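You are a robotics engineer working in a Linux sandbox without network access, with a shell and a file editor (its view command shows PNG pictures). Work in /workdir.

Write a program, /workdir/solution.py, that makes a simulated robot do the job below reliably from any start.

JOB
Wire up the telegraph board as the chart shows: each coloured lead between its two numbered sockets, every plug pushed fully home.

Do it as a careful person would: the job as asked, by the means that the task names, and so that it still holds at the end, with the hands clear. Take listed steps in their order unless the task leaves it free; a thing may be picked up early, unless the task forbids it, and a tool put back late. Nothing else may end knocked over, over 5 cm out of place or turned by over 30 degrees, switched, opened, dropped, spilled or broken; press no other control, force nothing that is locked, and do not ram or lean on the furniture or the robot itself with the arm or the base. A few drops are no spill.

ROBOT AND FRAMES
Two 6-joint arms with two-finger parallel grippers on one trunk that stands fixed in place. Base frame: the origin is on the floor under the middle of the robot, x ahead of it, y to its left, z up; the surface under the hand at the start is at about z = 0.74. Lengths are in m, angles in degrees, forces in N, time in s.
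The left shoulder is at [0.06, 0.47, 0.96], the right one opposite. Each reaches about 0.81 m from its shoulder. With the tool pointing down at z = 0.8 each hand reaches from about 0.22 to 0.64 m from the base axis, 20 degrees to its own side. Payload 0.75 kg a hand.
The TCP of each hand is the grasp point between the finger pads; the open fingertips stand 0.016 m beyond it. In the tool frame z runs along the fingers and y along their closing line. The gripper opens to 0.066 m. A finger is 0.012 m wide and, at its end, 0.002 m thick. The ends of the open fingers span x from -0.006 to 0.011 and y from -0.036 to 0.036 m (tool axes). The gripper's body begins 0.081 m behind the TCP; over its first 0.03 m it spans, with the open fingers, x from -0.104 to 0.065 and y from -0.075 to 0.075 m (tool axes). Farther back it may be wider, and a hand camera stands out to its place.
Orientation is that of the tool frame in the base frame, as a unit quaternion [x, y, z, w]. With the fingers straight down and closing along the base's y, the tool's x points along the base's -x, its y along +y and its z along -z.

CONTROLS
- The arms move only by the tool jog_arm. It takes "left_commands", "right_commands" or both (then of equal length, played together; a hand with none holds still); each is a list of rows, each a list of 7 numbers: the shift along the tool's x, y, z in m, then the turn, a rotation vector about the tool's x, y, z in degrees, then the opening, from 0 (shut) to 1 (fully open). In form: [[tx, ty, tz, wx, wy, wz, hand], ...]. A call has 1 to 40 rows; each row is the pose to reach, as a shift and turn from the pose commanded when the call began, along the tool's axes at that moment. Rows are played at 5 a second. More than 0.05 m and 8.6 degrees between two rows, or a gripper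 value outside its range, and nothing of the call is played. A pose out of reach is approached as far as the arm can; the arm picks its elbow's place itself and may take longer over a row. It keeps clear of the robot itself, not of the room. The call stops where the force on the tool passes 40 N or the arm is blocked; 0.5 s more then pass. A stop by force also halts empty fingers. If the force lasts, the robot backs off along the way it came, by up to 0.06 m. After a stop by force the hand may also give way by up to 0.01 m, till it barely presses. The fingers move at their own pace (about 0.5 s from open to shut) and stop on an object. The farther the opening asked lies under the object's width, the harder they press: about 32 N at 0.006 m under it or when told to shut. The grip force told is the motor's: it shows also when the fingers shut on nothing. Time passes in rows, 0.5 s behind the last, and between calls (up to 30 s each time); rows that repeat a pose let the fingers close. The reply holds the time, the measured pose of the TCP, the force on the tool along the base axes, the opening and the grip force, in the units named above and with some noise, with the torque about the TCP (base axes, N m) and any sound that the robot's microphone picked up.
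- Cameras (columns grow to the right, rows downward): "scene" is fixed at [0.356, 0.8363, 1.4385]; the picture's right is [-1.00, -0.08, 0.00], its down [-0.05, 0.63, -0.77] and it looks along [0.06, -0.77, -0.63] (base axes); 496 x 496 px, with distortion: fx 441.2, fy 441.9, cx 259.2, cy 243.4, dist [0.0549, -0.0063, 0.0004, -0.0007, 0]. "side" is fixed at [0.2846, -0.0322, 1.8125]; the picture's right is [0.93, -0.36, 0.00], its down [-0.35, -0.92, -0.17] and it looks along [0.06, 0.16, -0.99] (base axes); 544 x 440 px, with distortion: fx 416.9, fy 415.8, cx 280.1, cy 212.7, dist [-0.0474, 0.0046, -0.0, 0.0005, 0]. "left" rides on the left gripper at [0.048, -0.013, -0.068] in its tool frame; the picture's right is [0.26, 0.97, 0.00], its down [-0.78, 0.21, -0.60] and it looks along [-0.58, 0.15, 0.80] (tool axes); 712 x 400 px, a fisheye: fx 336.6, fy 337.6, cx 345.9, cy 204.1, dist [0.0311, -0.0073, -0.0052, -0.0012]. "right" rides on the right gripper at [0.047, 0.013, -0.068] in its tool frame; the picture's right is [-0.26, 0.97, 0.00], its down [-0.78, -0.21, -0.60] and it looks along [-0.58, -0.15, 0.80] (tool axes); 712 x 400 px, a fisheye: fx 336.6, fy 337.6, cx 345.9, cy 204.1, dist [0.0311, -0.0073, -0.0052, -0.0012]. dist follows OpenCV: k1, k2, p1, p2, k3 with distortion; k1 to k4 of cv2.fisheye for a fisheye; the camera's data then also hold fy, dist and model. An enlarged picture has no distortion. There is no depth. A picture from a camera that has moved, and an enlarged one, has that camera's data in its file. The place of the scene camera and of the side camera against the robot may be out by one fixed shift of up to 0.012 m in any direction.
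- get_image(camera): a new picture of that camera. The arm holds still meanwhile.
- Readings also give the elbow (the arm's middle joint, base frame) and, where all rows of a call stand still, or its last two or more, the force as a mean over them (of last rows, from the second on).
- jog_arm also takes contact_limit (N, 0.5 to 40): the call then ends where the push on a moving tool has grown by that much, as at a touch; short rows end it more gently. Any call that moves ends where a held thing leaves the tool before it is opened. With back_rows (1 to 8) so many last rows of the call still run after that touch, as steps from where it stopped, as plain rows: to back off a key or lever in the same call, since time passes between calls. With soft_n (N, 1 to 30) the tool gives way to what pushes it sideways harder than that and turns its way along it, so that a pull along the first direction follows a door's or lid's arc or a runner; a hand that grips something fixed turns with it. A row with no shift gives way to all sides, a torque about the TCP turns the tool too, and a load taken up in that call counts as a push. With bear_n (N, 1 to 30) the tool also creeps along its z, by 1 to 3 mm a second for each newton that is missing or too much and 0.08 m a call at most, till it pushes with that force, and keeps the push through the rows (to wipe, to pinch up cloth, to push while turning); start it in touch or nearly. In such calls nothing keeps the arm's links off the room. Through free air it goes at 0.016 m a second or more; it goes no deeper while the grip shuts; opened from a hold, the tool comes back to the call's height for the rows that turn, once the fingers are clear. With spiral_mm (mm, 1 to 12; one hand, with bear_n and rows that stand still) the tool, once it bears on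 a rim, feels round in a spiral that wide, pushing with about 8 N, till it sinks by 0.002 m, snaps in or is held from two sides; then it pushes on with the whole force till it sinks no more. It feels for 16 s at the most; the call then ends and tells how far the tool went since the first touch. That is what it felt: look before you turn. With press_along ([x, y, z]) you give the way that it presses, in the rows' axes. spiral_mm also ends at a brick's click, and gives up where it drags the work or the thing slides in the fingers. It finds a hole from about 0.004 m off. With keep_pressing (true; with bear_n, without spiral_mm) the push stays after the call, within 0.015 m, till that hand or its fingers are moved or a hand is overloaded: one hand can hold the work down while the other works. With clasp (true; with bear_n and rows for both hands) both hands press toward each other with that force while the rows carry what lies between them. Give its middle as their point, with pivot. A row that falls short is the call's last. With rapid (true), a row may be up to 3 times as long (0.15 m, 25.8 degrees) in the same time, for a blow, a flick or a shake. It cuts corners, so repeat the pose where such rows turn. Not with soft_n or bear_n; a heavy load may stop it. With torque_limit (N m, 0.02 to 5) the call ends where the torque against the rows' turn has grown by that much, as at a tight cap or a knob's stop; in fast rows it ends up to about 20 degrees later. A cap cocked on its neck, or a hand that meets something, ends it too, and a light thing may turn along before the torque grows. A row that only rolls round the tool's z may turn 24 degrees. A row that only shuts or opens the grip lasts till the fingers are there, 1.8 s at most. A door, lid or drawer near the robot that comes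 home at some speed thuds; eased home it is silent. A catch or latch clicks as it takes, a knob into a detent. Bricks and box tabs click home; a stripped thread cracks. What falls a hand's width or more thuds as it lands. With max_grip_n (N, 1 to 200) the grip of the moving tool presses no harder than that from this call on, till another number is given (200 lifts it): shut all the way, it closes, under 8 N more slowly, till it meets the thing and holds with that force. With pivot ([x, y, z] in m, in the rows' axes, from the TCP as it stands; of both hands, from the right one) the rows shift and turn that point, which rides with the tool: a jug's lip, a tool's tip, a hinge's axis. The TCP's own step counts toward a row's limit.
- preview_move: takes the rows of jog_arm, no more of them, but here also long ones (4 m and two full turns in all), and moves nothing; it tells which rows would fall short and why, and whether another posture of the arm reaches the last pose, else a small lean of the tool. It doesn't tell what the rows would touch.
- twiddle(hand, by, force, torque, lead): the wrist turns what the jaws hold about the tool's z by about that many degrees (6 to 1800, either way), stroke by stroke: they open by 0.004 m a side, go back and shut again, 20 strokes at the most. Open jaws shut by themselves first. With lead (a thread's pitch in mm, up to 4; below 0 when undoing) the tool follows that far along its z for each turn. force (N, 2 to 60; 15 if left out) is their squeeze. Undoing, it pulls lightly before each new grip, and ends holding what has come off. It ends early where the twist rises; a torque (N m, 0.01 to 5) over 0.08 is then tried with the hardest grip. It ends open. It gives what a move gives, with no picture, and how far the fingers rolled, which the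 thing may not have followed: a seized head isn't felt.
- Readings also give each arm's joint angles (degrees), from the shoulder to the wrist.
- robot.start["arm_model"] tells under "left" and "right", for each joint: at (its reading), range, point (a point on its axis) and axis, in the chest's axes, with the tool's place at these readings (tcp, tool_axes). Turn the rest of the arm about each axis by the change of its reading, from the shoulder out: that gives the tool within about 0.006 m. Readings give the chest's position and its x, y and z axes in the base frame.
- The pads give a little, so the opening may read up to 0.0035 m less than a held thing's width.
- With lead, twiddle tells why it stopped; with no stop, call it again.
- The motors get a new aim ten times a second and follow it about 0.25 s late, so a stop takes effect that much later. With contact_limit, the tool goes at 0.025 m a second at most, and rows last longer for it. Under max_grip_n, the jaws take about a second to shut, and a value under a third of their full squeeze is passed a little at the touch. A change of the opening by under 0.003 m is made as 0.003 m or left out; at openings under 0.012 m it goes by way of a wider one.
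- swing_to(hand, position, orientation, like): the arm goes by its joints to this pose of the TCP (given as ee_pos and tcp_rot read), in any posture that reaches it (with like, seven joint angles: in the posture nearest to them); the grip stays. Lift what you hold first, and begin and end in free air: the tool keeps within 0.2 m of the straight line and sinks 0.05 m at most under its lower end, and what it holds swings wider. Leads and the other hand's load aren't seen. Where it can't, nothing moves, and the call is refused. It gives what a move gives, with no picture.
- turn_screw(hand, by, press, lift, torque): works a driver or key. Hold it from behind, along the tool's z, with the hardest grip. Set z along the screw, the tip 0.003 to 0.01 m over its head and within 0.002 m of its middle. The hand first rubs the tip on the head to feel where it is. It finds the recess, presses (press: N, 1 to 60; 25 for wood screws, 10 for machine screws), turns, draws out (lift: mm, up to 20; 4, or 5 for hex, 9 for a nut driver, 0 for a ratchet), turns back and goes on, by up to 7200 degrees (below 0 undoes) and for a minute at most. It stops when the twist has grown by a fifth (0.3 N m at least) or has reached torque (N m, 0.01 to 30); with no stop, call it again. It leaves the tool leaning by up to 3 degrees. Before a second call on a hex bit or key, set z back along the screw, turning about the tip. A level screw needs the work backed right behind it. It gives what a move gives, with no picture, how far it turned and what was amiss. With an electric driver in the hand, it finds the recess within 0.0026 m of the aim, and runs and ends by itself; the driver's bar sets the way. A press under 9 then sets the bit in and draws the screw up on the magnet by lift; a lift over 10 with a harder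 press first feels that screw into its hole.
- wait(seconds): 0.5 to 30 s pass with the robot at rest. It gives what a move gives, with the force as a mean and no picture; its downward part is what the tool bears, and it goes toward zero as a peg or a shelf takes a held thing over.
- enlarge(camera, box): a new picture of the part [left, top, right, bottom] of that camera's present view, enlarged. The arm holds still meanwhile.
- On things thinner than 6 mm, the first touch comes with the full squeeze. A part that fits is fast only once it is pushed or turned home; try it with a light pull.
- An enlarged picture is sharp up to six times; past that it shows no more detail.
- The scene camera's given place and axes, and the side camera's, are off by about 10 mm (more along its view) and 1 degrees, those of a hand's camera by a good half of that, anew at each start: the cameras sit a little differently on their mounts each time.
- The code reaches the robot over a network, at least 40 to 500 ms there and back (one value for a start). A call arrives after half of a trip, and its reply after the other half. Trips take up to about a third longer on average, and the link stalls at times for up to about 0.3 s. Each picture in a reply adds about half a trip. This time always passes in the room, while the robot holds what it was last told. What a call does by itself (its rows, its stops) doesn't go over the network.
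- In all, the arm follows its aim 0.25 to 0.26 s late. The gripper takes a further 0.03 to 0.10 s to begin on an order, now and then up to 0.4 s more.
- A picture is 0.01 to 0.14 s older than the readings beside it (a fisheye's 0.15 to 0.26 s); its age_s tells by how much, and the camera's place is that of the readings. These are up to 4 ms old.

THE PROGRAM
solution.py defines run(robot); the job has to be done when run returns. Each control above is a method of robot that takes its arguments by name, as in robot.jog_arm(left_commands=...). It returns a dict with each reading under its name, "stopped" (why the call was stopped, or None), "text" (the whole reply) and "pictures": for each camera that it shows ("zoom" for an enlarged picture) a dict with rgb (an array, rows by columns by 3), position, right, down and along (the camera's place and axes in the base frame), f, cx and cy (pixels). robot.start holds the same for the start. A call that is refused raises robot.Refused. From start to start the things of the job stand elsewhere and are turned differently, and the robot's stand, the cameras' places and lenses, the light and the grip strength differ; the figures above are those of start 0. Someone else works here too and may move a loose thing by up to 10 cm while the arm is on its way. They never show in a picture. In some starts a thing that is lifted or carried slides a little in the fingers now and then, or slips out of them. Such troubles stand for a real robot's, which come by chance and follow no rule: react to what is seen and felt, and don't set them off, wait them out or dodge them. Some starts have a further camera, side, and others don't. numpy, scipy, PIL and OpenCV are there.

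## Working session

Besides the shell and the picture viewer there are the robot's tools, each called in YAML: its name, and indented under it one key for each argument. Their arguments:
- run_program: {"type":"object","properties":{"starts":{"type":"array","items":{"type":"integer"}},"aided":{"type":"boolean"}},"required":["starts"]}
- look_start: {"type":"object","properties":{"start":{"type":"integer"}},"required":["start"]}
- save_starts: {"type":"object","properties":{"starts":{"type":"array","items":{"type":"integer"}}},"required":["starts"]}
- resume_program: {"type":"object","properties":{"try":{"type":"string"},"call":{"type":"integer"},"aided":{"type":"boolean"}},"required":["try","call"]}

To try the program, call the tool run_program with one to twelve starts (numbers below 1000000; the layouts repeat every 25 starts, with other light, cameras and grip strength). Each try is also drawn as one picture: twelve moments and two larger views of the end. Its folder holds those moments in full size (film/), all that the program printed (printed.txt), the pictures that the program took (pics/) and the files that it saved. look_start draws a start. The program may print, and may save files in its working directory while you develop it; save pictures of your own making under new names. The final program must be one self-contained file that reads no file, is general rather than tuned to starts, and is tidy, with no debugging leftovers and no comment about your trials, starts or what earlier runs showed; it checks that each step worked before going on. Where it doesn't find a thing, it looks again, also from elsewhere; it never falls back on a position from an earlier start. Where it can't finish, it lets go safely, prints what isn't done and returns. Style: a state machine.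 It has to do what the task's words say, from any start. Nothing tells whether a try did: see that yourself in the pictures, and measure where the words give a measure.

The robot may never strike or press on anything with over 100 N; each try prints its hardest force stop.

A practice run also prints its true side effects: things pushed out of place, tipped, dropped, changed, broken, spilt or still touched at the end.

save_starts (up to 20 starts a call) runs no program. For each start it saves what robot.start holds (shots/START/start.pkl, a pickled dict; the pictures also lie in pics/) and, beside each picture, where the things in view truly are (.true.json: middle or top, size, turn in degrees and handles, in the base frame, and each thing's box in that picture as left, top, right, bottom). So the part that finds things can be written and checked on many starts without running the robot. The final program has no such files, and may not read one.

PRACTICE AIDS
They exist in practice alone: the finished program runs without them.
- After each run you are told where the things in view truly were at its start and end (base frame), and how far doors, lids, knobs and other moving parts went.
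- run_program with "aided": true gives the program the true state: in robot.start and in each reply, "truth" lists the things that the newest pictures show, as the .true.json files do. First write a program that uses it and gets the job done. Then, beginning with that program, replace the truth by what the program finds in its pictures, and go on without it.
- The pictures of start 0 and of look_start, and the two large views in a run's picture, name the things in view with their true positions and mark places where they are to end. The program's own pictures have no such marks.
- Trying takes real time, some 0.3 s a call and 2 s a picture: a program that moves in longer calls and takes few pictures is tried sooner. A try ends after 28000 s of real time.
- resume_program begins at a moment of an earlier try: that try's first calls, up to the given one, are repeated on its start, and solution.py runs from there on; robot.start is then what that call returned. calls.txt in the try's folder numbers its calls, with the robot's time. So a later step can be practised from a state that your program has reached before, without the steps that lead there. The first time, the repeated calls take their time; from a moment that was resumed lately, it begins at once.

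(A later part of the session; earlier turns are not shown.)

```bash
cd /workdir; cat src/c_board.py src/e_chart.py src/f_plan.py
```

```text
# ---------------------------------------------------------------- board and calibration

SOCKET_ROW = np.array([(2 - k // 2) * 0.135 + (0.5 - k % 2) * 0.052 for k in range(10)])
SOCKET_HEIGHT = 0.037
RING_RADIUS, HOLE_RADIUS = 0.0079, 0.003


def table_grey(view):
    """The table's colour in a picture that shows some of it."""
    x, y = np.meshgrid(np.linspace(0.28, 0.6, 60), np.linspace(-0.4, 0.6, 120))
    points = np.stack([x, y, 0 * x + TABLE_Z], -1)
    rgb = view.sample(view.project(points))[view.shows(points, 0.08)]
    rgb = rgb[(rgb.min(1) > 0.72 * rgb.max(1)) & (rgb.max(1) > 75)]
    return np.median(rgb, 0) if len(rgb) > 100 else view.arm.grey


def brassiness(view, pixels):
    rgb = view.sample(pixels) / view.arm.grey
    return 0.5 * (rgb[..., 0] + rgb[..., 1]) - rgb[..., 2], rgb.mean(-1)


def find_rings(view, face, reach, sizes=(1.0,)):
    """Brass rings within reach of the socket row, as (y, z) on the plane of the board's face."""
    cell, half = 0.0005, int(22 * max(sizes))
    ys = np.arange(SOCKET_ROW[-1] - 2 * reach - 0.012, SOCKET_ROW[0] + 2 * reach + 0.012, cell)
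    zs = np.arange(-reach - 0.012, reach + 0.012, cell)
    Y, Z = np.meshgrid(ys, zs)
    pixels = view.project(face.outward(np.stack([0 * Y, Y, Z], -1)))
    yellow, bright = (channel.astype(np.float32) for channel in brassiness(view, pixels))
    radii = [np.hypot(*np.mgrid[-half:half + 1, -half:half + 1]) * cell / size for size in sizes]
    shapes = [cv2.GaussianBlur(((r < RING_RADIUS) & (r > HOLE_RADIUS)).astype(np.float32), (0, 0), 1.5) for r in radii]
    scores = np.array([cv2.matchTemplate(yellow, shape, cv2.TM_CCOEFF_NORMED) for shape in shapes])
    score = scores.max(0)
    peaks = (score > 0.78) & (score == cv2.dilate(score, np.ones((15, 15))))
    rings = []
    for i, j in np.argwhere(peaks[1:-1, 1:-1]) + 1:
        patch, k = np.s_[i:i + 2 * half + 1, j:j + 2 * half + 1], scores[:, i, j].argmax()
        brass, plate = shapes[k] > 0.8, np.abs(radii[k] - RING_RADIUS - 0.0022) < 0.0008
        brightness = np.median(bright[patch][brass])
        if (view.lens.shows(pixels[patch][radii[k] < RING_RADIUS + 0.001], 1).all()
                and np.median(bright[patch][plate]) < 0.7 * brightness
                and np.median(yellow[patch][brass]) > 0.2 * brightness):
            dy, dz = peak_offset(*score[i, j - 1:j + 2]), peak_offset(*score[i - 1:i + 2, j])
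            rings.append((ys[j + half] + dy * cell, zs[i + half] + dz * cell))
    return np.array(rings).reshape(-1, 2)


def number_row(rings, doubt):
    """Number a row of rings that may be seen up to doubt away from its place: {socket: ring}."""
    best = {}
    for trio in itertools.combinations(np.argsort(-rings[:, 0]), 3):
        y, z = rings[list(trio)].T
        if y[0] - y[2] < 0.17:
            continue
        in_line = np.abs(rings[:, 1] - z[0] - (rings[:, 0] - y[0]) * (z[2] - z[0]) / (y[2] - y[0])) < 0.004
        if not in_line[trio[1]] or in_line.sum() <= len(best):
            continue
        for sockets in itertools.product(*(np.flatnonzero(np.abs(SOCKET_ROW - v) < doubt) for v in y)):
            s = SOCKET_ROW[list(sockets)]
            if not (s[0] > s[1] > s[2] and 0.65 < (y[0] - y[2]) / (s[0] - s[2]) < 1.5):
                continue
            scale, shift, slant = np.linalg.lstsq(np.stack([s, np.ones(3), -s * y], 1), y, rcond=None)[0]
            gaps = np.abs(((scale * SOCKET_ROW + shift) / (1 + slant * SOCKET_ROW))[:, None] - rings[:, 0])
            gaps[:, ~in_line] = 1
            found = {k: gaps[k].argmin() for k in range(10) if gaps[k].min() < 0.003}
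            if abs(slant) < 0.9 and len(found) > len(best):
                best = found
    return best


class Board:
    """The board's face, and the arms' calibration, fitted to every sighting of the sockets.

    The face's x points into the sockets, its y along their row, and its origin is the row's middle.
    """

    ARM_SPREAD = np.r_[np.radians([0.8, 0.5, 0.5, 2.5, 1.5, 2.5]), [0.006] * 3, np.radians([0.4] * 3)]
    SPREAD = np.r_[0.1, 0.1, 0.001, 0.3, ARM_SPREAD, ARM_SPREAD]

    def __init__(self, arms):
        self.arms = arms
        self.expected = np.r_[0.55, 0.1, TABLE_Z + SOCKET_HEIGHT, 0.0, np.zeros(24)]
        self.forget()

    def forget(self):
        self.sightings, self.finger_maps = [], {}
        self.adopt(self.expected)

    def adopt(self, values):
        self.values = values
        self.face = Pose(values[:3], spin(UP * values[3]))
        self.heading = np.degrees(values[3])
        self.table = values[2] - SOCKET_HEIGHT
        for arm, own in zip(self.arms, values[4:].reshape(2, 12)):
            arm.offsets = own[:6]
            arm.mount = Pose(arm.nominal_mount.p + own[6:9], spin(own[9:]) @ arm.nominal_mount.R)

    def socket(self, index):
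        """A socket's frame, which is that of a plug seated in it."""
        return Pose(self.face.outward([0, SOCKET_ROW[index], 0]), self.face.R)

    def clearance(self, tool, width):
        """How far a hand keeps off the board, with its base plate and the things on top of it."""
        points = self.face.inward(tool.outward(np.vstack([both_fingers(FINGER_HULL, width), BODY_HULL])))
        steps = np.array([(-0.008, -0.028), (0.0, 0.031), (0.012, 0.103)])
        return np.maximum(steps[:, 0] - points[:, :1], points[:, 2:] - steps[:, 1]).min()

    def note_sockets(self, view):
        """Keep the sockets that a picture shows; returns their number."""
        if any(arm is view.arm for arm, *_ in self.sightings):
            rings = find_rings(view, self.face, 0.02)
            gaps = np.hypot(SOCKET_ROW[:, None] - rings[:, 0], rings[:, 1])
            found = {k: gaps[k].argmin() for k in range(10) if gaps[k].min(initial=1) < 0.02}
        else:
            rings = find_rings(view, self.face, 0.11, (0.8, 1.0, 1.25))
            found = number_row(rings, 0.065 if self.sightings else 0.2)
            if len(found) < 5 or not (self.sightings or min(found) < 2 and max(found) > 7):
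                return 0
        if found:
            points = self.face.outward([[0, *rings[i]] for i in found.values()])
            self.sightings.append((view.arm, view.q, list(found), unit(view.camera.inward(points))))
        return len(found)

    def note_fingers(self, views):
        """Keep each pixel's distance from the open fingers, which are what stays dark in all views."""
        still = np.percentile([view.rgb.mean(-1) for view in views], 75, axis=0).astype(np.float32)
        large = cv2.resize(still, None, fx=4, fy=4, interpolation=cv2.INTER_CUBIC)
        dark = (large < 0.62 * np.median(still[20:150, 250:450])).astype(np.uint8)
        distance = cv2.distanceTransform(1 - dark, cv2.DIST_L2, 5) - cv2.distanceTransform(dark, cv2.DIST_L2, 5)
        self.finger_maps[views[0].arm] = cv2.GaussianBlur(distance / 4, (0, 0), 1).astype(float)

    def misses(self, values):
        """How far sockets and fingers were seen from where they should be, in about a third of a pixel."""
        self.adopt(values)
        sockets = self.face.outward(SOCKET_ROW[:, None] * [0, 1, 0])
        parts = [1000 * (unit((arm.forward(q + arm.offsets) @ arm.mount).inward(sockets[numbers])) - rays)
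                 for arm, q, numbers, rays in self.sightings]
        for arm, distance in self.finger_maps.items():
            pixels = arm.lens.project(arm.mount.inward(both_fingers(FINGER_EDGES, FULL_OPENING)))
            gaps = ndimage.map_coordinates(distance, 4 * pixels[:, ::-1].T + 1.5, order=1, mode="nearest")
            parts.append(0.7 * gaps[:, None] * [1, 0, 0])
        return np.concatenate(parts).ravel()

    def fit(self):
        """Refit everything; returns the typical miss."""
        weights = np.ones_like(self.misses(self.values))
        for _ in range(3):
            values = least_squares(
                lambda v: np.r_[weights * self.misses(v), 0.6 * (v - self.expected) / self.SPREAD],
                self.values, x_scale=self.SPREAD, max_nfev=6).x
            misses = np.linalg.norm(self.misses(values).reshape(-1, 3), axis=1)
            weights = np.repeat(1 / np.sqrt(1 + (misses / 1.5) ** 2), 3)
        return np.median(misses)


def fit_ring(view, socket, cover):
    """The socket as a close picture shows it, with part of its ring behind the body cover."""
    angles = np.linspace(0, 2 * np.pi, 72, endpoint=False)
    spokes = np.stack([0 * angles, np.cos(angles), np.sin(angles)], 1)
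    for reach in (0.004, 0.002, 0.001):
        radii = RING_RADIUS + np.arange(-reach - 0.0005, reach + 0.00055, 0.0001)
        points = socket.outward(radii[:, None] * spokes[:, None])
        yellow, _ = brassiness(view, view.project(points))
        seen = view.shows(points, 0.008) & ~view.behind(cover, points, 0.012)
        drop = (yellow[:, :-6] - yellow[:, 6:]) * (seen[:, :-6] & seen[:, 6:] & (yellow[:, 6:] < 0.6 * yellow[:, :-6]))
        rows = np.flatnonzero(drop.max(1) > max(0.12, 0.5 * drop.max()))
        if len(rows) < 14:
            return None
        near = np.abs(np.arange(drop.shape[1]) - drop.argmax(1)[:, None]) <= 5
        share = np.maximum(drop - 0.3 * drop.max(1, keepdims=True), 0)[rows] * near[rows]
        edge = socket.outward((share @ radii[3:-3] / share.sum(1))[:, None] * spokes[rows]) - view.camera.p

        def gaps(shift):
            centre = socket.outward(shift) - view.camera.p
            on_face = edge * (centre @ socket.R[:, 0] / (edge @ socket.R[:, 0]))[:, None]
            return (np.linalg.norm(on_face - centre, axis=1) - RING_RADIUS) / 0.0002

        shift = least_squares(lambda v: np.r_[gaps(v), v[0] / 0.00002], np.zeros(3),
                              x_scale=0.001, loss="soft_l1", f_scale=0.5).x
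        socket = socket.shifted(socket.R @ shift)
    return socket if (np.abs(gaps(np.zeros(3))) < 1.5).sum() >= 14 else None


# ---------------------------------------------------------------- the chart

def dark_blocks(dark):
    """The corners of each block-shaped patch: top left, top right, bottom right, bottom left."""
    blocks = []
    for contour in cv2.findContours(dark, cv2.RETR_EXTERNAL, cv2.CHAIN_APPROX_NONE)[0]:
        hull = cv2.convexHull(contour)[:, 0]
        corners = hull[(hull @ [[-1, 1, 1, -1], [-1, -1, 1, 1]]).argmax(0)].astype(np.float32)
        area = cv2.contourArea(hull)
        if 1200 < area < 12000 and min(cv2.contourArea(contour), cv2.contourArea(corners)) > 0.6 * area:
            blocks.append(corners)
    return sorted(blocks, key=lambda corners: corners[:, 0].mean())


def read_chart(view, plane):
    """The colour of the line that leaves each of the chart's ten terminals, or None if unsure.

    The chart draws the five units as dark blocks in a row, with two lines going down from each.
    """
    z, y = np.mgrid[0.16:-0.16:-0.001, 0.4:-0.4:-0.001]
    points = plane.outward(np.stack([0 * y, y, z], -1))
    rgb, seen = view.sample(view.project(points)), view.shows(points)
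    if seen.sum() < 20000:
        return None
    dark = seen & (rgb.max(-1) < 0.5 * np.percentile(rgb.max(-1)[seen], 75))
    blocks = dark_blocks(cv2.morphologyEx(dark.astype(np.uint8), cv2.MORPH_OPEN, np.ones((3, 3))))
    square = np.float32([(0, 0), (1, 0), (1, 1), (0, 1)])
    for row in itertools.combinations(blocks, 5):
        steps = np.diff([corners[2:].mean(0) for corners in row], axis=0)
        if np.linalg.norm(np.diff(steps, axis=0), axis=1).max() > 0.15 * np.linalg.norm(steps, axis=1).mean():
            continue
        colours = []
        for corners in row:
            warp = cv2.getPerspectiveTransform(square, corners)
            below = cv2.warpPerspective(rgb, warp @ [[0.01, 0, 0], [0, 0.01, 1.04], [0, 0, 1]], (100, 7),
                                        flags=cv2.INTER_LINEAR | cv2.WARP_INVERSE_MAP).mean(0)
            paper = np.median(np.vstack([below[:12], below[44:56], below[88:]]), 0)
            for part in below[12:44], below[56:88]:
                widths = {colour: likeness(part / paper, colour).sum() for colour in TINTS if colour != "white"}
                colours.append(max(widths, key=widths.get) if max(widths.values()) > 3 else "white")
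        if all(colours.count(colour) == 2 for colour in TINTS):
            return colours
    return None


# ---------------------------------------------------------------- planning

GRASP_WIDTH, VIEW_WIDTH = 0.028, 0.05
GRIP_POINT = np.array([-0.0145, 0.0, 0.0])  # on the plug's axis
PAD_END = np.array([FINGER_MIDDLE, 0.0, FINGER_END])
HOVER, CARRY_HEIGHT, STANDOFF = 0.04, 0.07, 0.02
TILTS = (22, 28, 18, 35)

Grip = namedtuple("Grip", "arm tilt lean turn")  # with a turn of 180 the hand faces the plug's cord
Plan = namedtuple("Plan", "cost plug grip socket spot")  # to a socket, or else to a spot on the table


def grasp_pose(grip, plug, point=GRIP_POINT, width=GRASP_WIDTH):
    """The tool's pose around a lying plug, with the fingertips just off the table."""
    R = attitude(heading_of(plug.R[:, 0]) + grip.turn, grip.tilt, grip.lean)
    lowest = ((both_fingers(FINGERTIP, width) - PAD_END) @ R[2]).min()
    depth = (0.0005 - PLUG_RADIUS - lowest) / R[2, 2]
    return Pose(plug.outward(point) + depth * R[:, 2] - R @ PAD_END, R)


def drawn_back(tool, distance):
    return tool.shifted(-distance * tool.R[:, 2])


def squeezed(held):
    """A plug's pose in the tool's frame once the pads have centred it and lined it up."""
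    x, y = unit(held.R[:, 0] * [1, 0, 1]), np.array([0.0, 1.0, 0.0])
    R = np.stack([x, y, np.cross(x, y)], 1)
    return Pose(held.outward(GRIP_POINT) * [1, 0, 1] - R @ GRIP_POINT, R)


def usual_hold(tilt):
    plug = Pose(np.zeros(3), np.eye(3))
    return squeezed(grasp_pose(Grip(None, tilt, 0, 0), plug).inverse())


def socket_pose(socket, held, lean, gap, rise=0.0):
    """The tool's pose that has a held plug in line with a socket, a gap short of home."""
    return socket @ Pose([-gap, 0, rise], about([1, 0, 0], lean)) @ held.inverse()


class Planner:
    """Chooses hands, grips and places by what the arms can reach and what is in the way."""

    def __init__(self, board, table):
        self.board, self.table = board, table
        self.approaches = {}

    def vantage(self, arm, target, distance, tilts=(-5, 5, -15, 15, 25, 35), sight=PAD_END):
        """A pose whose camera sees a target from this distance, in line with a point of the tool."""
        for tilt, heading in itertools.product(tilts, (0, -20, -40, -60)):
            R = attitude(heading * arm.side, tilt)
            pose = Pose(target - R @ (arm.mount.p + distance * unit(sight - arm.mount.p)), R)
            if arm.ease(pose) > 0.3 and self.board.clearance(pose, FULL_OPENING) > 0.02:
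                return pose
        return None

    def approach(self, arm, held, index):
        """The cost of bringing a held plug to a socket, and the lean to do it with."""
        options = [(np.inf, 0)]
        for lean in range(-25, 26, 5):
            poses = [socket_pose(self.board.socket(index), held, lean, *where)
                     for where in ((0, 0), (-0.012, 0), (0.06, 0.033))]
            ease = min(map(arm.ease, poses))
            if ease > 0.1 and self.board.clearance(poses[0], GRASP_WIDTH) > 0.004:
                options.append((3 * (1 - ease) ** 2 + (lean / 20) ** 2, lean))
        return min(options)

    def usual_approach(self, arm, tilt, index):
        if (arm, tilt, index) not in self.approaches:
            self.approaches[arm, tilt, index] = self.approach(arm, usual_hold(tilt), index)
        return self.approaches[arm, tilt, index]

    def grip_cost(self, grip, plug):
        tool = grasp_pose(grip, plug)
        ease = grip.arm.ease(tool)
        if ease < 0.1 or grip.arm.ease(drawn_back(tool, HOVER)) < 0.1:
            return np.inf
        if self.board.clearance(tool, GRASP_WIDTH) < 0.004:
            return np.inf
        return 1.5 * (1 - ease) ** 2 + 0.03 * abs(grip.tilt - TILTS[0]) + 0.12 * abs(grip.lean) + grip.turn / 180

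    def clutter_cost(self, plug, point=GRIP_POINT, width=GRASP_WIDTH):
        """How much lies where the fingers would come down and shut beside a plug."""
        aside = np.arange(0.0095, width / 2 + 0.004, 0.001)
        zone = np.stack(np.meshgrid(np.linspace(-0.007, 0.007, 8), np.r_[aside, -aside], 0), -1)
        return np.sort(self.table.clutter_at(plug.outward(point + zone)), axis=None)[-6:].mean()

    def finger_places(self, plug):
        """Where along a lying plug to take it, and with which opening."""
        options = [(GRIP_POINT + [shift, 0, 0], width, 40 * abs(shift) + 30 * (GRASP_WIDTH - width))
                   for shift in (0, -0.003, 0.003, -0.006, -0.009) for width in (GRASP_WIDTH, 0.023, 0.019)]
        return min(options, key=lambda option: option[2] + self.clutter_cost(plug, *option[:2]))[:2]

    def direct(self, plug, sockets, partner=None, leans=(0, -5, 5, -10, 10)):
        """The best plan that takes a plug straight to one of these sockets, or None."""
        plans = []
        for arm, tilt, index in itertools.product(self.board.arms, TILTS, sockets):
            cost = self.usual_approach(arm, tilt, index)[0] + drag_cost(self.board.socket(index).p, partner)
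            if cost < np.inf:
                grips = [Grip(arm, tilt, lean, 0) for lean in leans]
                plans += [Plan(cost + self.grip_cost(grip, plug), plug, grip, index, None) for grip in grips]
        return cheapest(plans)

    def relay(self, plug, sockets, anchor, partner=None, grips=None):
        """The best plan that lays a plug down where it can be taken to one of these sockets, or None."""
        if grips is None:
            grips = itertools.starmap(Grip, itertools.product(
                self.board.arms, (*TILTS, 8), (0, -5, 5, -10, 10, -15, 15), (0, 180)))
            grips = sorted(((self.grip_cost(grip, plug), grip) for grip in grips), key=lambda pair: pair[0])
            grips = [pair for pair in grips if pair[0] < np.inf][:10]
        bed = np.stack(np.meshgrid(np.arange(-0.045, 0.02, 0.003), np.arange(-0.015, 0.016, 0.003), 0), -1)
        spots = []
        for x, y, heading in itertools.product(np.arange(-0.2, -0.06, 0.02), np.arange(-0.4, 0.41, 0.02), (-30, 0, 30)):
            spot = self.board.face @ Pose([x, y, PLUG_RADIUS - SOCKET_HEIGHT], about(UP, heading))
            if anchor is None or np.linalg.norm(spot.outward(PLUG_TAIL) - anchor) < CORD_LENGTH - 0.06:
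                spots.append((3 * self.clutter_cost(spot) + 10 * self.table.clutter_at(spot.outward(bed)).mean()
                              + 3 * np.linalg.norm(spot.p - plug.p) + abs(heading) / 100 + 10 * max(0, -0.15 - x)
                              + drag_cost(spot.p, partner), spot))
        best = None
        for cost, spot in sorted(spots, key=lambda pair: pair[0]):
            if best and cost >= best.cost:
                break
            plan = cheapest(Plan(cost + own + self.grip_cost(grip, spot), plug, grip, None, spot) for own, grip in grips)
            if plan and not (best and plan.cost >= best.cost):
                onward = self.direct(spot, sockets, leans=(0,))
                rest = onward.cost if onward else 12 + 20 * abs(spot.p[1])
                best = cheapest(filter(None, [best, plan._replace(cost=plan.cost + rest)]))
        return best


def drag_cost(place, partner):
    """The cost of pulling a lead's other, loose plug about."""
    return 0.0 if partner is None else 6 * max(0.0, np.linalg.norm(place - partner) - 0.15)


def cheapest(plans):
    return min((plan for plan in plans if plan.cost < np.inf), key=lambda plan: plan.cost, default=None)
```

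```bash
cd /workdir; cat src/d_plug.py; cat dbg.py tr.py t23.py t24.py; cat runs/018_start0/out.txt
```

```text
# ---------------------------------------------------------------- plugs

# A plug's frame has its origin in the middle of the body's front face and its x along the pin.
PLUG_RADIUS, PIN_LENGTH, CORD_LENGTH = 0.0067, 0.0133, 0.33
PLUG_PROFILE = [(0.0, 0.005), (-0.0024, PLUG_RADIUS), (-0.0268, PLUG_RADIUS), (-0.0308, 0.0043)]
PLUG_MIDDLE, PIN_TIP, PLUG_TAIL = (np.array([x, 0.0, 0.0]) for x in (-0.015, PIN_LENGTH, -0.039))
PLUG_SKIN = np.array([(s, r * np.cos(a), r * np.sin(a)) for s, r in PLUG_PROFILE
                      for a in np.linspace(0, 2 * np.pi, 64, endpoint=False)])
PLUG_HULL = np.vstack([PLUG_SKIN[::4], PIN_TIP, PLUG_TAIL])
TINTS = {"red": (0.66, 0.18, 0.16), "yellow": (0.51, 0.40, 0.09), "green": (0.20, 0.55, 0.25),
         "blue": (0.19, 0.28, 0.53), "white": (0.35, 0.33, 0.32)}


def tint_of(ratio):
    return (ratio + 0.04) / (ratio.sum(-1, keepdims=True) + 0.12) - 1 / 3


def likeness(ratio, colour):
    """From 0 to 1, how much colours, given relative to a neutral grey, look like a lead's."""
    tint = tint_of(ratio)
    strength = np.linalg.norm(tint, axis=-1)
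    if colour == "white":
        return ramp(strength, 0.09, 0.06) * ramp(ratio.mean(-1), 0.45, 0.7)
    own = np.array(TINTS[colour]) - 1 / 3
    along = tint @ unit(own)
    return ramp(along / np.linalg.norm(own), 0.2, 0.6) * ramp(along / (strength + 1e-6), 0.88, 0.95)


def outline(view, plug):
    """Points on the body's outline in the plug's frame, with their pixels and outward normals."""
    pixels = view.project(plug.outward(PLUG_SKIN))
    hull = cv2.convexHull(pixels.astype(np.float32), returnPoints=False)[:, 0]
    points, normals = [], []
    for a, b in zip(hull, np.roll(hull, -1)):
        count = int(np.linalg.norm(PLUG_SKIN[b] - PLUG_SKIN[a]) / 0.0009) + 1
        dx, dy = unit(pixels[b] - pixels[a])
        normal = np.array([dy, -dx]) * np.sign(np.array([dy, -dx]) @ (pixels[a] - pixels.mean(0)))
        for part in (np.arange(count) + 0.5) / count:
            points.append(PLUG_SKIN[a] + part * (PLUG_SKIN[b] - PLUG_SKIN[a]))
            normals.append(normal)
    points = np.array(points)
    return points, view.project(plug.outward(points)), np.array(normals)


Edges = namedtuple("Edges", "points normals pixels strength usable")


def find_edges(view, plug, colour, reach):
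    """For each point of a plug's outline, the best edge within reach of it."""
    points, pixels, normals = outline(view, plug)
    middle = plug.outward(PLUG_MIDDLE)
    aside = unit(np.cross(middle - view.camera.p, view.camera.R[:, 0]))
    scale = np.linalg.norm(view.project(middle + 0.001 * aside) - view.project(middle)) / 0.001
    pitch = max(0.5, 0.00008 * scale)
    count = int(max(reach * scale / pitch, 3))
    steps = np.arange(-count - 6, count + 7) * pitch
    tangents = 2 * pitch * normals[:, ::-1] * [1, -1]
    lines = pixels[:, None] + steps[None, :, None] * normals[:, None]
    colours = np.mean([view.sample(lines + k * tangents[:, None]) for k in (-1, 0, 1)], 0)
    like = likeness(colours / view.arm.grey, colour)
    contrast = np.linalg.norm(colours[:, 8:-4] - colours[:, 4:-8], axis=-1)
    if colour == "white":
        worth = np.minimum(contrast, 12 + 0.15 * contrast) * like[:, :-12]
    else:
        worth = np.minimum(contrast, 25 + 0.15 * contrast) * like[:, :-12] * (1 - 0.9 * like[:, 12:])
    worth[:, 1:-1] *= (contrast[:, 1:-1] >= contrast[:, :-2]) & (contrast[:, 1:-1] > contrast[:, 2:])
    best = 1 + (worth * (1 - 0.3 * np.linspace(-1, 1, worth.shape[1]) ** 2))[:, 1:-1].argmax(1)
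    rows = np.arange(len(best))
    offset = steps[best + 6] + pitch * peak_offset(*(contrast[rows, best + k] for k in (-1, 0, 1)))
    usable = view.shows(plug.outward(points), 0.006)
    strength = ramp(worth[rows, best], 3, 15) * usable
    return Edges(points, normals / scale, pixels + offset[:, None] * normals, strength, usable)


def fit_plug(view, plug, colour, prior):
    """Fit a plug to its outline in a view. Returns it, and the share of the outline that agrees."""
    def changed(v):
        turn = spin([0, *v[3:]])
        return plug @ Pose(v[:3] + PLUG_MIDDLE - turn @ PLUG_MIDDLE, turn)

    def gaps(pose):
        return ((view.project(pose.outward(edges.points)) - edges.pixels) * edges.normals).sum(1)

    def misses(v):
        return np.r_[weights * gaps(changed(v)) / 0.0005, prior(changed(v)), v / [0.01, 0.01, 0.01, 0.5, 0.5]]

    for reach in (0.004, 0.003, 0.002, 0.001, 0.0006):
        edges = find_edges(view, plug, colour, reach)
        weights, v = edges.strength, np.zeros(5)
        for _ in range(3):
            v = least_squares(misses, v, x_scale=[0.001, 0.001, 0.001, 0.05, 0.05], max_nfev=3).x
            weights = edges.strength / (1 + (gaps(changed(v)) / (0.2 * reach)) ** 2) ** 0.75
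        plug = changed(v)
    agree = (np.abs(gaps(plug)) < 0.0004) & (edges.strength > 0.2)
    return plug, agree.sum() / max(edges.usable.sum(), 0.4 * len(agree))


# ---------------------------------------------------------------- the table

def plug_templates(cell, half):
    """For each heading, weights that score a lying plug's body, its free rim and its cord's end."""
    u, v = np.mgrid[-half:half + 1, -half:half + 1] * cell
    templates = {}
    for heading in range(-180, 180, 10):
        c, s, _ = level(heading)
        along, aside = u * c + v * s + PLUG_MIDDLE[0], np.abs(v * c - u * s)

        def zone(back, front, width):
            return (along > back) & (along < front) & (aside < width)

        rim = zone(-0.042, 0.012, 0.013) & ~zone(-0.035, 0.005, 0.009) & ~zone(-1, -0.03, 0.005)
        zones = zone(-0.029, -0.002, 0.0048), rim, zone(-0.045, -0.033, 0.002), zone(0.004, 0.016, 0.002)
        templates[heading] = sum(weight * z / z.sum() for weight, z in zip((1, -0.6, 0.3, -0.3), zones))
    return templates


class Table:
    """What the hand cameras have seen of the table in front of the board."""

    CELL, HALF = 0.001, 34
    CORNER, SIZE = np.array([0.2, -0.45, 0.0]), (420, 1100)

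    def __init__(self, board):
        self.board = board
        self.templates = plug_templates(self.CELL, self.HALF)
        self.clutter = np.full(self.SIZE, 0.2, np.float32)
        self.last_seen = {colour: [] for colour in TINTS}

    def cells(self, points):
        return np.moveaxis((points - self.CORNER)[..., :2] / self.CELL, -1, 0)

    def clutter_at(self, points):
        return ndimage.map_coordinates(self.clutter, self.cells(points), order=1, cval=1.0)

    def overhead(self, view, window, height, seated):
        """A window of the table as from above: its points, their colours and which of them are seen."""
        i, j = np.mgrid[window]
        points = self.CORNER + np.stack([i * self.CELL, j * self.CELL, 0 * i + self.board.table + height], -1)
        seen = view.shows(points, 0.02) & (self.board.face.inward(points)[..., 0] < -0.006)
        for index in seated:
            seen &= ~view.behind(self.board.socket(index).outward(PLUG_HULL), points, 0.02)
        rgb = view.sample(view.project(points))
        if seen.sum() < 500:
            return points, np.ones_like(rgb), np.zeros_like(seen)
        grey = np.median(rgb[seen], 0)
        filled = np.where(seen[..., None], rgb, grey).astype(np.uint8)
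        background = cv2.resize(cv2.medianBlur(filled[::3, ::3].copy(), 17), seen.shape[::-1])
        return points, rgb / np.maximum(background, 1), seen

    def survey(self, view, around, radius, colours, seated):
        """Note the clutter around a point, and return the loose plugs there: {colour: [pose]}."""
        view.arm.grey = table_grey(view)
        middle = self.cells(around)
        window = tuple(slice(max(0, int(m - radius / self.CELL)), min(size, int(m + radius / self.CELL)))
                       for m, size in zip(middle, self.SIZE))
        _, ratio, seen = self.overhead(view, window, 0.002, seated)
        busy = np.maximum(ramp(np.linalg.norm(tint_of(ratio), axis=-1), 0.04, 0.09), ramp(ratio.mean(-1), 1.1, 1.2))
        self.clutter[window][seen] = busy[seen]
        points, ratio, seen = self.overhead(view, window, PLUG_RADIUS, seated)
        found = {}
        for colour in colours:
            like = likeness(ratio, colour) * seen
            if colour == "white":
                like *= ramp(ratio.mean(-1), 1.02, 1.15)
            plugs = list(filter(None, (self.refine(view, guess, colour) for guess in self.candidates(points, like))))
            found[colour] = [plug for plug in plugs
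                             if view.shows(plug.outward(np.linspace(1.15 * PLUG_TAIL, PIN_TIP, 7))).all()]
            places = [plug.outward(PLUG_MIDDLE) for plug in plugs]
            self.last_seen[colour] = places + [
                old for old in self.last_seen[colour]
                if (np.abs(old - around).max() > radius - 0.03 or not view.shows(old, 0.1))
                and all(np.linalg.norm(old - place) > 0.02 for place in places)]
        return found

    def candidates(self, points, like):
        """Rough poses of the plugs in a map of likeness."""
        like = like.astype(np.float32)
        thick = cv2.blur(like, (7, 7)) > 0.72
        if not thick.any():
            return []
        i, j = np.nonzero(thick)
        part = np.s_[max(i.min() - self.HALF, 0):i.max() + self.HALF, max(j.min() - self.HALF, 0):j.max() + self.HALF]
        scores = np.array([cv2.filter2D(like[part], -1, template, borderType=cv2.BORDER_CONSTANT)
                           for template in self.templates.values()])
        score, poses = scores.max(0) * thick[part], []
        while score.max() > 0.62 and len(poses) < 4:
            cell = np.unravel_index(score.argmax(), score.shape)
            R = about(UP, list(self.templates)[scores[:, cell[0], cell[1]].argmax()])
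            poses.append(Pose(points[part][cell] - R @ PLUG_MIDDLE, R))
            score[(np.abs(poses[-1].inward(points[part]) - PLUG_MIDDLE)[..., :2] < [0.028, 0.009]).all(-1)] = 0
        return poses

    def refine(self, view, guess, colour):
        """A lying plug's exact pose, or None if the picture does not bear the guess out."""
        def lying(plug):
            return [(plug.outward(PLUG_MIDDLE)[2] - self.board.table - PLUG_RADIUS) / 0.001, plug.R[2, 0] / 0.015]

        plug, agreement = fit_plug(view, guess, colour, lying)
        return plug if agreement > (0.6 if colour == "white" else 0.42) else None
import sys,time,glob,pickle,os
exec(''.join(open(f).read() for f in sorted(glob.glob('/workdir/src/[a-w]_*.py'))))
from mont import *
np.set_printoptions(precision=1,suppress=True,linewidth=190)
class Fake: pass
def flip(a): return np.ascontiguousarray(a[::-1,::-1]).astype(np.uint8)
class Run:
    def __init__(s,name):
        s.dir=sorted(glob.glob(f'/workdir/runs/{name}*'))[0]; s.d=pickle.load(open(s.dir+'/log.pkl','rb'))
        r=Fake(); r.start=s.d['start']; s.job=Job(r); s.log={l[0]:l for l in s.d['log']}
        files=[f for f in sorted(glob.glob(s.dir+'/pics/*.png'),key=lambda f:int(os.path.basename(f).split('_')[0])) if not os.path.basename(f).startswith('000')]
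        s.files=dict(zip(sorted(s.d['pics']),files[-len(s.d['pics']):])); s.notes=s.d['notes']
    def at(s,n):
        k=max(k for k in s.d['snap'] if k<n); name,d=s.d['snap'][k]; j=s.job
        j.board.adopt(d['values']); j.link.readings.update(s.log[n][3]); j.wiring=d['wiring']; j.colour=d['colour']; j.seated=d['seated']
        j.table.clutter=cv2.resize(d['clutter'], j.table.SIZE[::-1]).astype(np.float32)/255
        for a,(g,l,o) in zip(j.arms,d['arms']): a.grey=g; a.read_joints()
        j.arm=d['arm'] and j.arms[HANDS.index(d['arm'])]
        return d
    def view(s,n):
        s.at(n); p=dict(s.d['pics'][n]); p['rgb']=cv2.imread(s.files[n])[...,::-1].copy()
        return View(s.job.arms[HANDS.index(p['cam'])],p)
    def draw(s,n,scale=1.0):
        v=s.view(n); im=v.rgb.astype(np.uint8).copy()
        for note in s.notes.get(n,[]):
            if note[0]=='push': continue
            kind,colour,g,r,ag=note
            for P,c in ((g,(255,0,255)),(r,(0,255,255))):
                if not P or (kind=='lying' and P is g): continue
                P=Pose(*P)
                if kind=='ring':
                    a=np.linspace(0,6.283,40); px=v.project(P.outward(RING_RADIUS*np.stack([0*a,np.cos(a),np.sin(a)],1))); px=np.vstack([px,v.project(P.p)])
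                else: px=np.vstack([outline(v,P)[1][::2],v.project(P.outward(PIN_TIP))])
                for q in px: cv2.circle(im,tuple(int(round(x)) for x in q),2 if v.lens.k is None else 0,c,-1)
        im=flip(im)
        if scale!=1: im=cv2.resize(im,None,fx=scale,fy=scale,interpolation=cv2.INTER_AREA)
        cv2.putText(im,f'{n} {s.log[n][5]}',(5,20),0,0.6,(255,0,255),2); return im
if __name__=='__main__':
    R=Run(sys.argv[1]); ns=[]
    for a in sys.argv[4:]:
        if a.isdigit(): ns.append(int(a))
        elif '-' in a: lo,hi=map(int,a.split('-')); ns+=[n for n in R.files if lo<=n<=hi]
        else: ns+=[n for n in R.files if R.log[n][5]==a]
    save('/workdir/v/s.png',mont([R.draw(n,float(sys.argv[3])) for n in ns],int(sys.argv[2])))
from dbg import *
R=Run(sys.argv[1])
for a in sys.argv[2:]:
    lo,hi=map(int,a.split('-'))
    m=max(n for n in R.notes if n<=lo and R.notes[n][-1][0]=='ring'); R.at(m); v=R.view(m); arm=v.arm
    held=squeezed(v.tool.inverse()@Pose(*R.notes[m][0][3])); ring=R.notes[m][-1]; sock=Pose(*(ring[3] or ring[2]))
    for n in range(lo,hi+1):
        R.at(n); l=R.log[n]; rows=l[2].get(arm.hand+'_commands')
        P=sock.inverse()@arm.pose@held
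        print(n,l[5],1000*P.outward(PIN_TIP),'ax',np.degrees(P.R[1:,0]),'cmd',rows and 1000*(sock.R.T@arm.pose.R@np.array(rows[-1][:3])),'F',arm.reading('ft_force'),round(float(np.linalg.norm(arm.reading('ft_force')))),'T',arm.reading('ft_torque'),arm.width,l[4] or '')
    print(np.degrees(arm.q))
from dbg import *
np.set_printoptions(precision=2,suppress=True,linewidth=190)
R=Run('018'); X=[];Y=[]
for lo,hi in ((65,77),(104,118),(148,158),(163,178)):
    R.at(lo); arm=R.job.arms[0]; cmd=arm.forward(arm.q); x=[];y=[]
    for n in range(lo+1,hi+1):
        R.at(n); row=np.array(R.log[n][2]['left_commands'][-1])
        cmd=cmd@Pose(row[:3],spin(np.radians(row[3:6])))
        lead=arm.solve(cmd,arm.q)-arm.q; J=arm.jacobian(arm.q)[1]
        tau=-J.T@np.r_[arm.reading('ft_force'),arm.reading('ft_torque')]
        x.append(np.degrees(lead)); y.append(tau)
        if lo in(65,163): print(n,x[-1],tau)
    x=np.array(x);y=np.array(y); X.append(x-x.mean(0)); Y.append(y-y.mean(0))
X=np.vstack(X);Y=np.vstack(Y)
for i in range(6):
    k=(X[:,i]@Y[:,i])/(X[:,i]@X[:,i]); print(i,'Nm/rad',np.degrees(k).round(1),'inv',np.degrees((Y[:,i]@Y[:,i])/(X[:,i]@Y[:,i])).round(1),'res',(Y[:,i]-k*X[:,i]).std().round(3))
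from dbg import *
np.set_printoptions(precision=2,suppress=True,linewidth=190,floatmode='fixed',sign=' ')
R=Run(sys.argv[1]); arm=R.job.arms[0]; 
cmd=None; rows_out=[]; prev=None
for n in sorted(R.log):
    l=R.log[n]; rows=l[2].get('left_commands')
    if not rows: continue
    R.at(n)
    if cmd is None or l[3]['stopped']: cmd=arm.forward(arm.q); prev=None; continue
    path=[arm.solve(cmd,arm.q)]+[None]*0
    path=[arm.posture(cmd)[0]]+[arm.posture(cmd@Pose(r[:3],spin(np.radians(r[3:6]))))[0] for r in rows]
    cmd=cmd@Pose(rows[-1][:3],spin(np.radians(rows[-1][3:6])))
    lead=np.degrees(arm.solve(cmd,arm.q)-arm.q); J=arm.jacobian(arm.q)[1]
    tau=-J.T@np.r_[arm.reading('ft_force'),arm.reading('ft_torque')]
    d=np.degrees(np.diff(path,axis=0)); last=np.zeros(6)
    for i in range(6):
        for v in d[::-1,i]:
            if abs(v)<0.02: continue
            if last[i]*v<0: break
            last[i]+=v
    if l[5]=='move' and prev is not None and n<66: print(n,'last',last[:5].round(1),'tau',tau[:5],'lead',lead[:5])
    if l[5]=='move' and prev is not None: rows_out.append((last,tau,lead-prev[2],tau-prev[1]))
    prev=(last,tau,lead)
A=np.array(rows_out)
for i in range(6):
    m=np.abs(A[:,0,i])>2
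    s=np.sign(A[m,0,i]); t=A[m,1,i]
    k=np.polyfit(A[:,3,i],A[:,2,i],1)
    print(i,'tau+',t[s>0].mean().round(2),t[s>0].std().round(2),'tau-',t[s<0].mean().round(2),t[s<0].std().round(2),'K',round(57.3/k[0]),'res deg',(A[:,2,i]-np.polyval(k,A[:,3,i])).std().round(2),'raw',A[:,2,i].std().round(2))
[42] face [540.3  99.7 778.3] -0.05 [(array([ 53.1, -12.8, -68.9]), array([-0.1, -0.2, -0.1,  0.4,  0.2,  2.1])), (array([ 52.7,  17. , -73.6]), array([ 0.1,  0. , -0.4, -0.3,  0.5, -1.3]))]
[42] !! study_chart: jog_arm was refused: row 1 steps farther than a row can; nothing moved
[42] recover
[43] face [540.3  99.7 778.3] -0.05 [(array([ 53.1, -12.8, -68.9]), array([-0.1, -0.2, -0.1,  0.4,  0.2,  2.1])), (array([ 52.7,  17. , -73.6]), array([ 0.1,  0. , -0.4, -0.3,  0.5, -1.3]))]
[52] pick_up white left (35, -5, 0) [457. -32. 748.] h-5 -> 3 cost 4.4
[58]   lower [(25.6, 12.9), (5.0, 8.3), (5.0, 3.6), (3.6, -0.5)]
[59]   grasp w 0.012 32.0 off [ 4.8  1.4 13.2] plug dz 1.0 open 28.1
[63]   measure [ 5.6 12.7] p35.0 -> [ 5.1 12.6] p35.6 ag 0.90 ring None tip [-15.3  -3.5  10.7]
[65]   measure [ 5.1 12.6] p35.6 -> [ 5.1 12.6] p35.7 ag 0.94 ring [ 0.  -0.3  0.4] tip [-17.4  -1.5   1.7]
[78] !! insert: the left arm did not get there: stopped in row 1 (left hand): the force on the tool passed its limit at 40 N (the readings are from after the stop); the commanded pose is now the measured one
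[78] recover
[81] lay_down white left (35, -5, 0) [475. 262. 812.] h0 -> [425. 140. 748.] h-0 cost 1.4
[89]   lower [(5.0, 13.7), (5.0, 8.9), (5.0, 3.9), (3.9, 1.6), (1.6, 1.1), (1.1, 0.6)]
[93] pick_up white left (22, 0, 0) [427. 137. 748.] h2 -> 3 cost 0.9
[99]   lower [(28.2, 14.1), (5.0, 10.1), (5.0, 4.5), (4.5, -0.2)]
[100]   grasp w 0.012 32.4 off [ 4.   0.4 11. ] plug dz 1.1 open 27.8
[104]   measure [ 5.1 10.9] p22.0 -> [ 4.9 10.5] p22.4 ag 0.79 ring [ 0.  -0.2  0.5] tip [-19.1  -0.9   4.4]
[119] !! insert: the left arm did not get there: stopped in row 1 (left hand): the force on the tool passed its limit at 40 N (the readings are from after the stop); the commanded pose is now the measured one
[119] recover
[122] lay_down white left (22, 0, 0) [474. 263. 808.] h0 -> [465. 200. 748.] h-0 cost 0.3
[130]   lower [(5.0, 12.8), (5.0, 7.7), (5.0, 2.5), (2.5, 1.8), (1.8, 1.5), (1.5, 1.3)]
[134] pick_up white left (22, 0, 0) [468. 199. 748.] h2 -> 3 cost 0.1
[141]   lower [(26.8, 14.7), (5.0, 9.0), (5.0, 3.7), (3.7, 1.0), (1.0, 0.1)]
[142]   grasp w 0.0118 32.3 off [ 4.8 -0.1 11.4] plug dz 0.1 open 27.8
[146]   measure [ 6.6 10.6] p22.0 -> [7.1 8.7] p23.0 ag 0.73 ring [ 0.  -0.   0.2] tip [-19.4  -2.7   5.8]
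[148]   measure [7.1 8.7] p23.0 -> [7.3 8.2] p24.3 ag 0.77 ring [ 0.  -0.2  0.3] tip [-19.1  -1.5   0.9]
[159]   push 3 aim [0. 0.] JAM n 10 entry [-0.4  0.2 -0.3] lag 2.3 mid [ 0.3 -0.2 -3.3] nosnap [ 0.3 -0.2 -3.3] lag 10.6 F [-25.2  10.1  12.4] 30
[161]   measure [7.3 8.2] p24.3 -> [7.1 8. ] p20.9 ag 0.87 ring [ 0.   0.1 -0.3] tip [-19.    0.7   2.4]
[163]   measure [7.1 8. ] p20.9 -> [7.  8.3] p19.9 ag 0.84 ring [ 0.  -0.1  0.2] tip [-20.2   1.   -0.4]
[179] !! insert: the left arm did not get there: stopped in row 1 (left hand): the force on the tool passed its limit at 40 N (the readings are from after the stop); the commanded pose is now the measured one
[179] recover
[181] HEARD pop
[182] lay_down white left (22, 0, 0) [474. 260. 811.] h0 -> [407. 252. 748.] h30 cost 0.6
[190]   lower [(5.0, 14.8), (5.0, 9.4), (5.0, 5.3), (5.0, 0.7), (0.7, 0.7), (0.7, 0.6)]
[192] cpu 37.200759819999995 seated [] t 266.3
```

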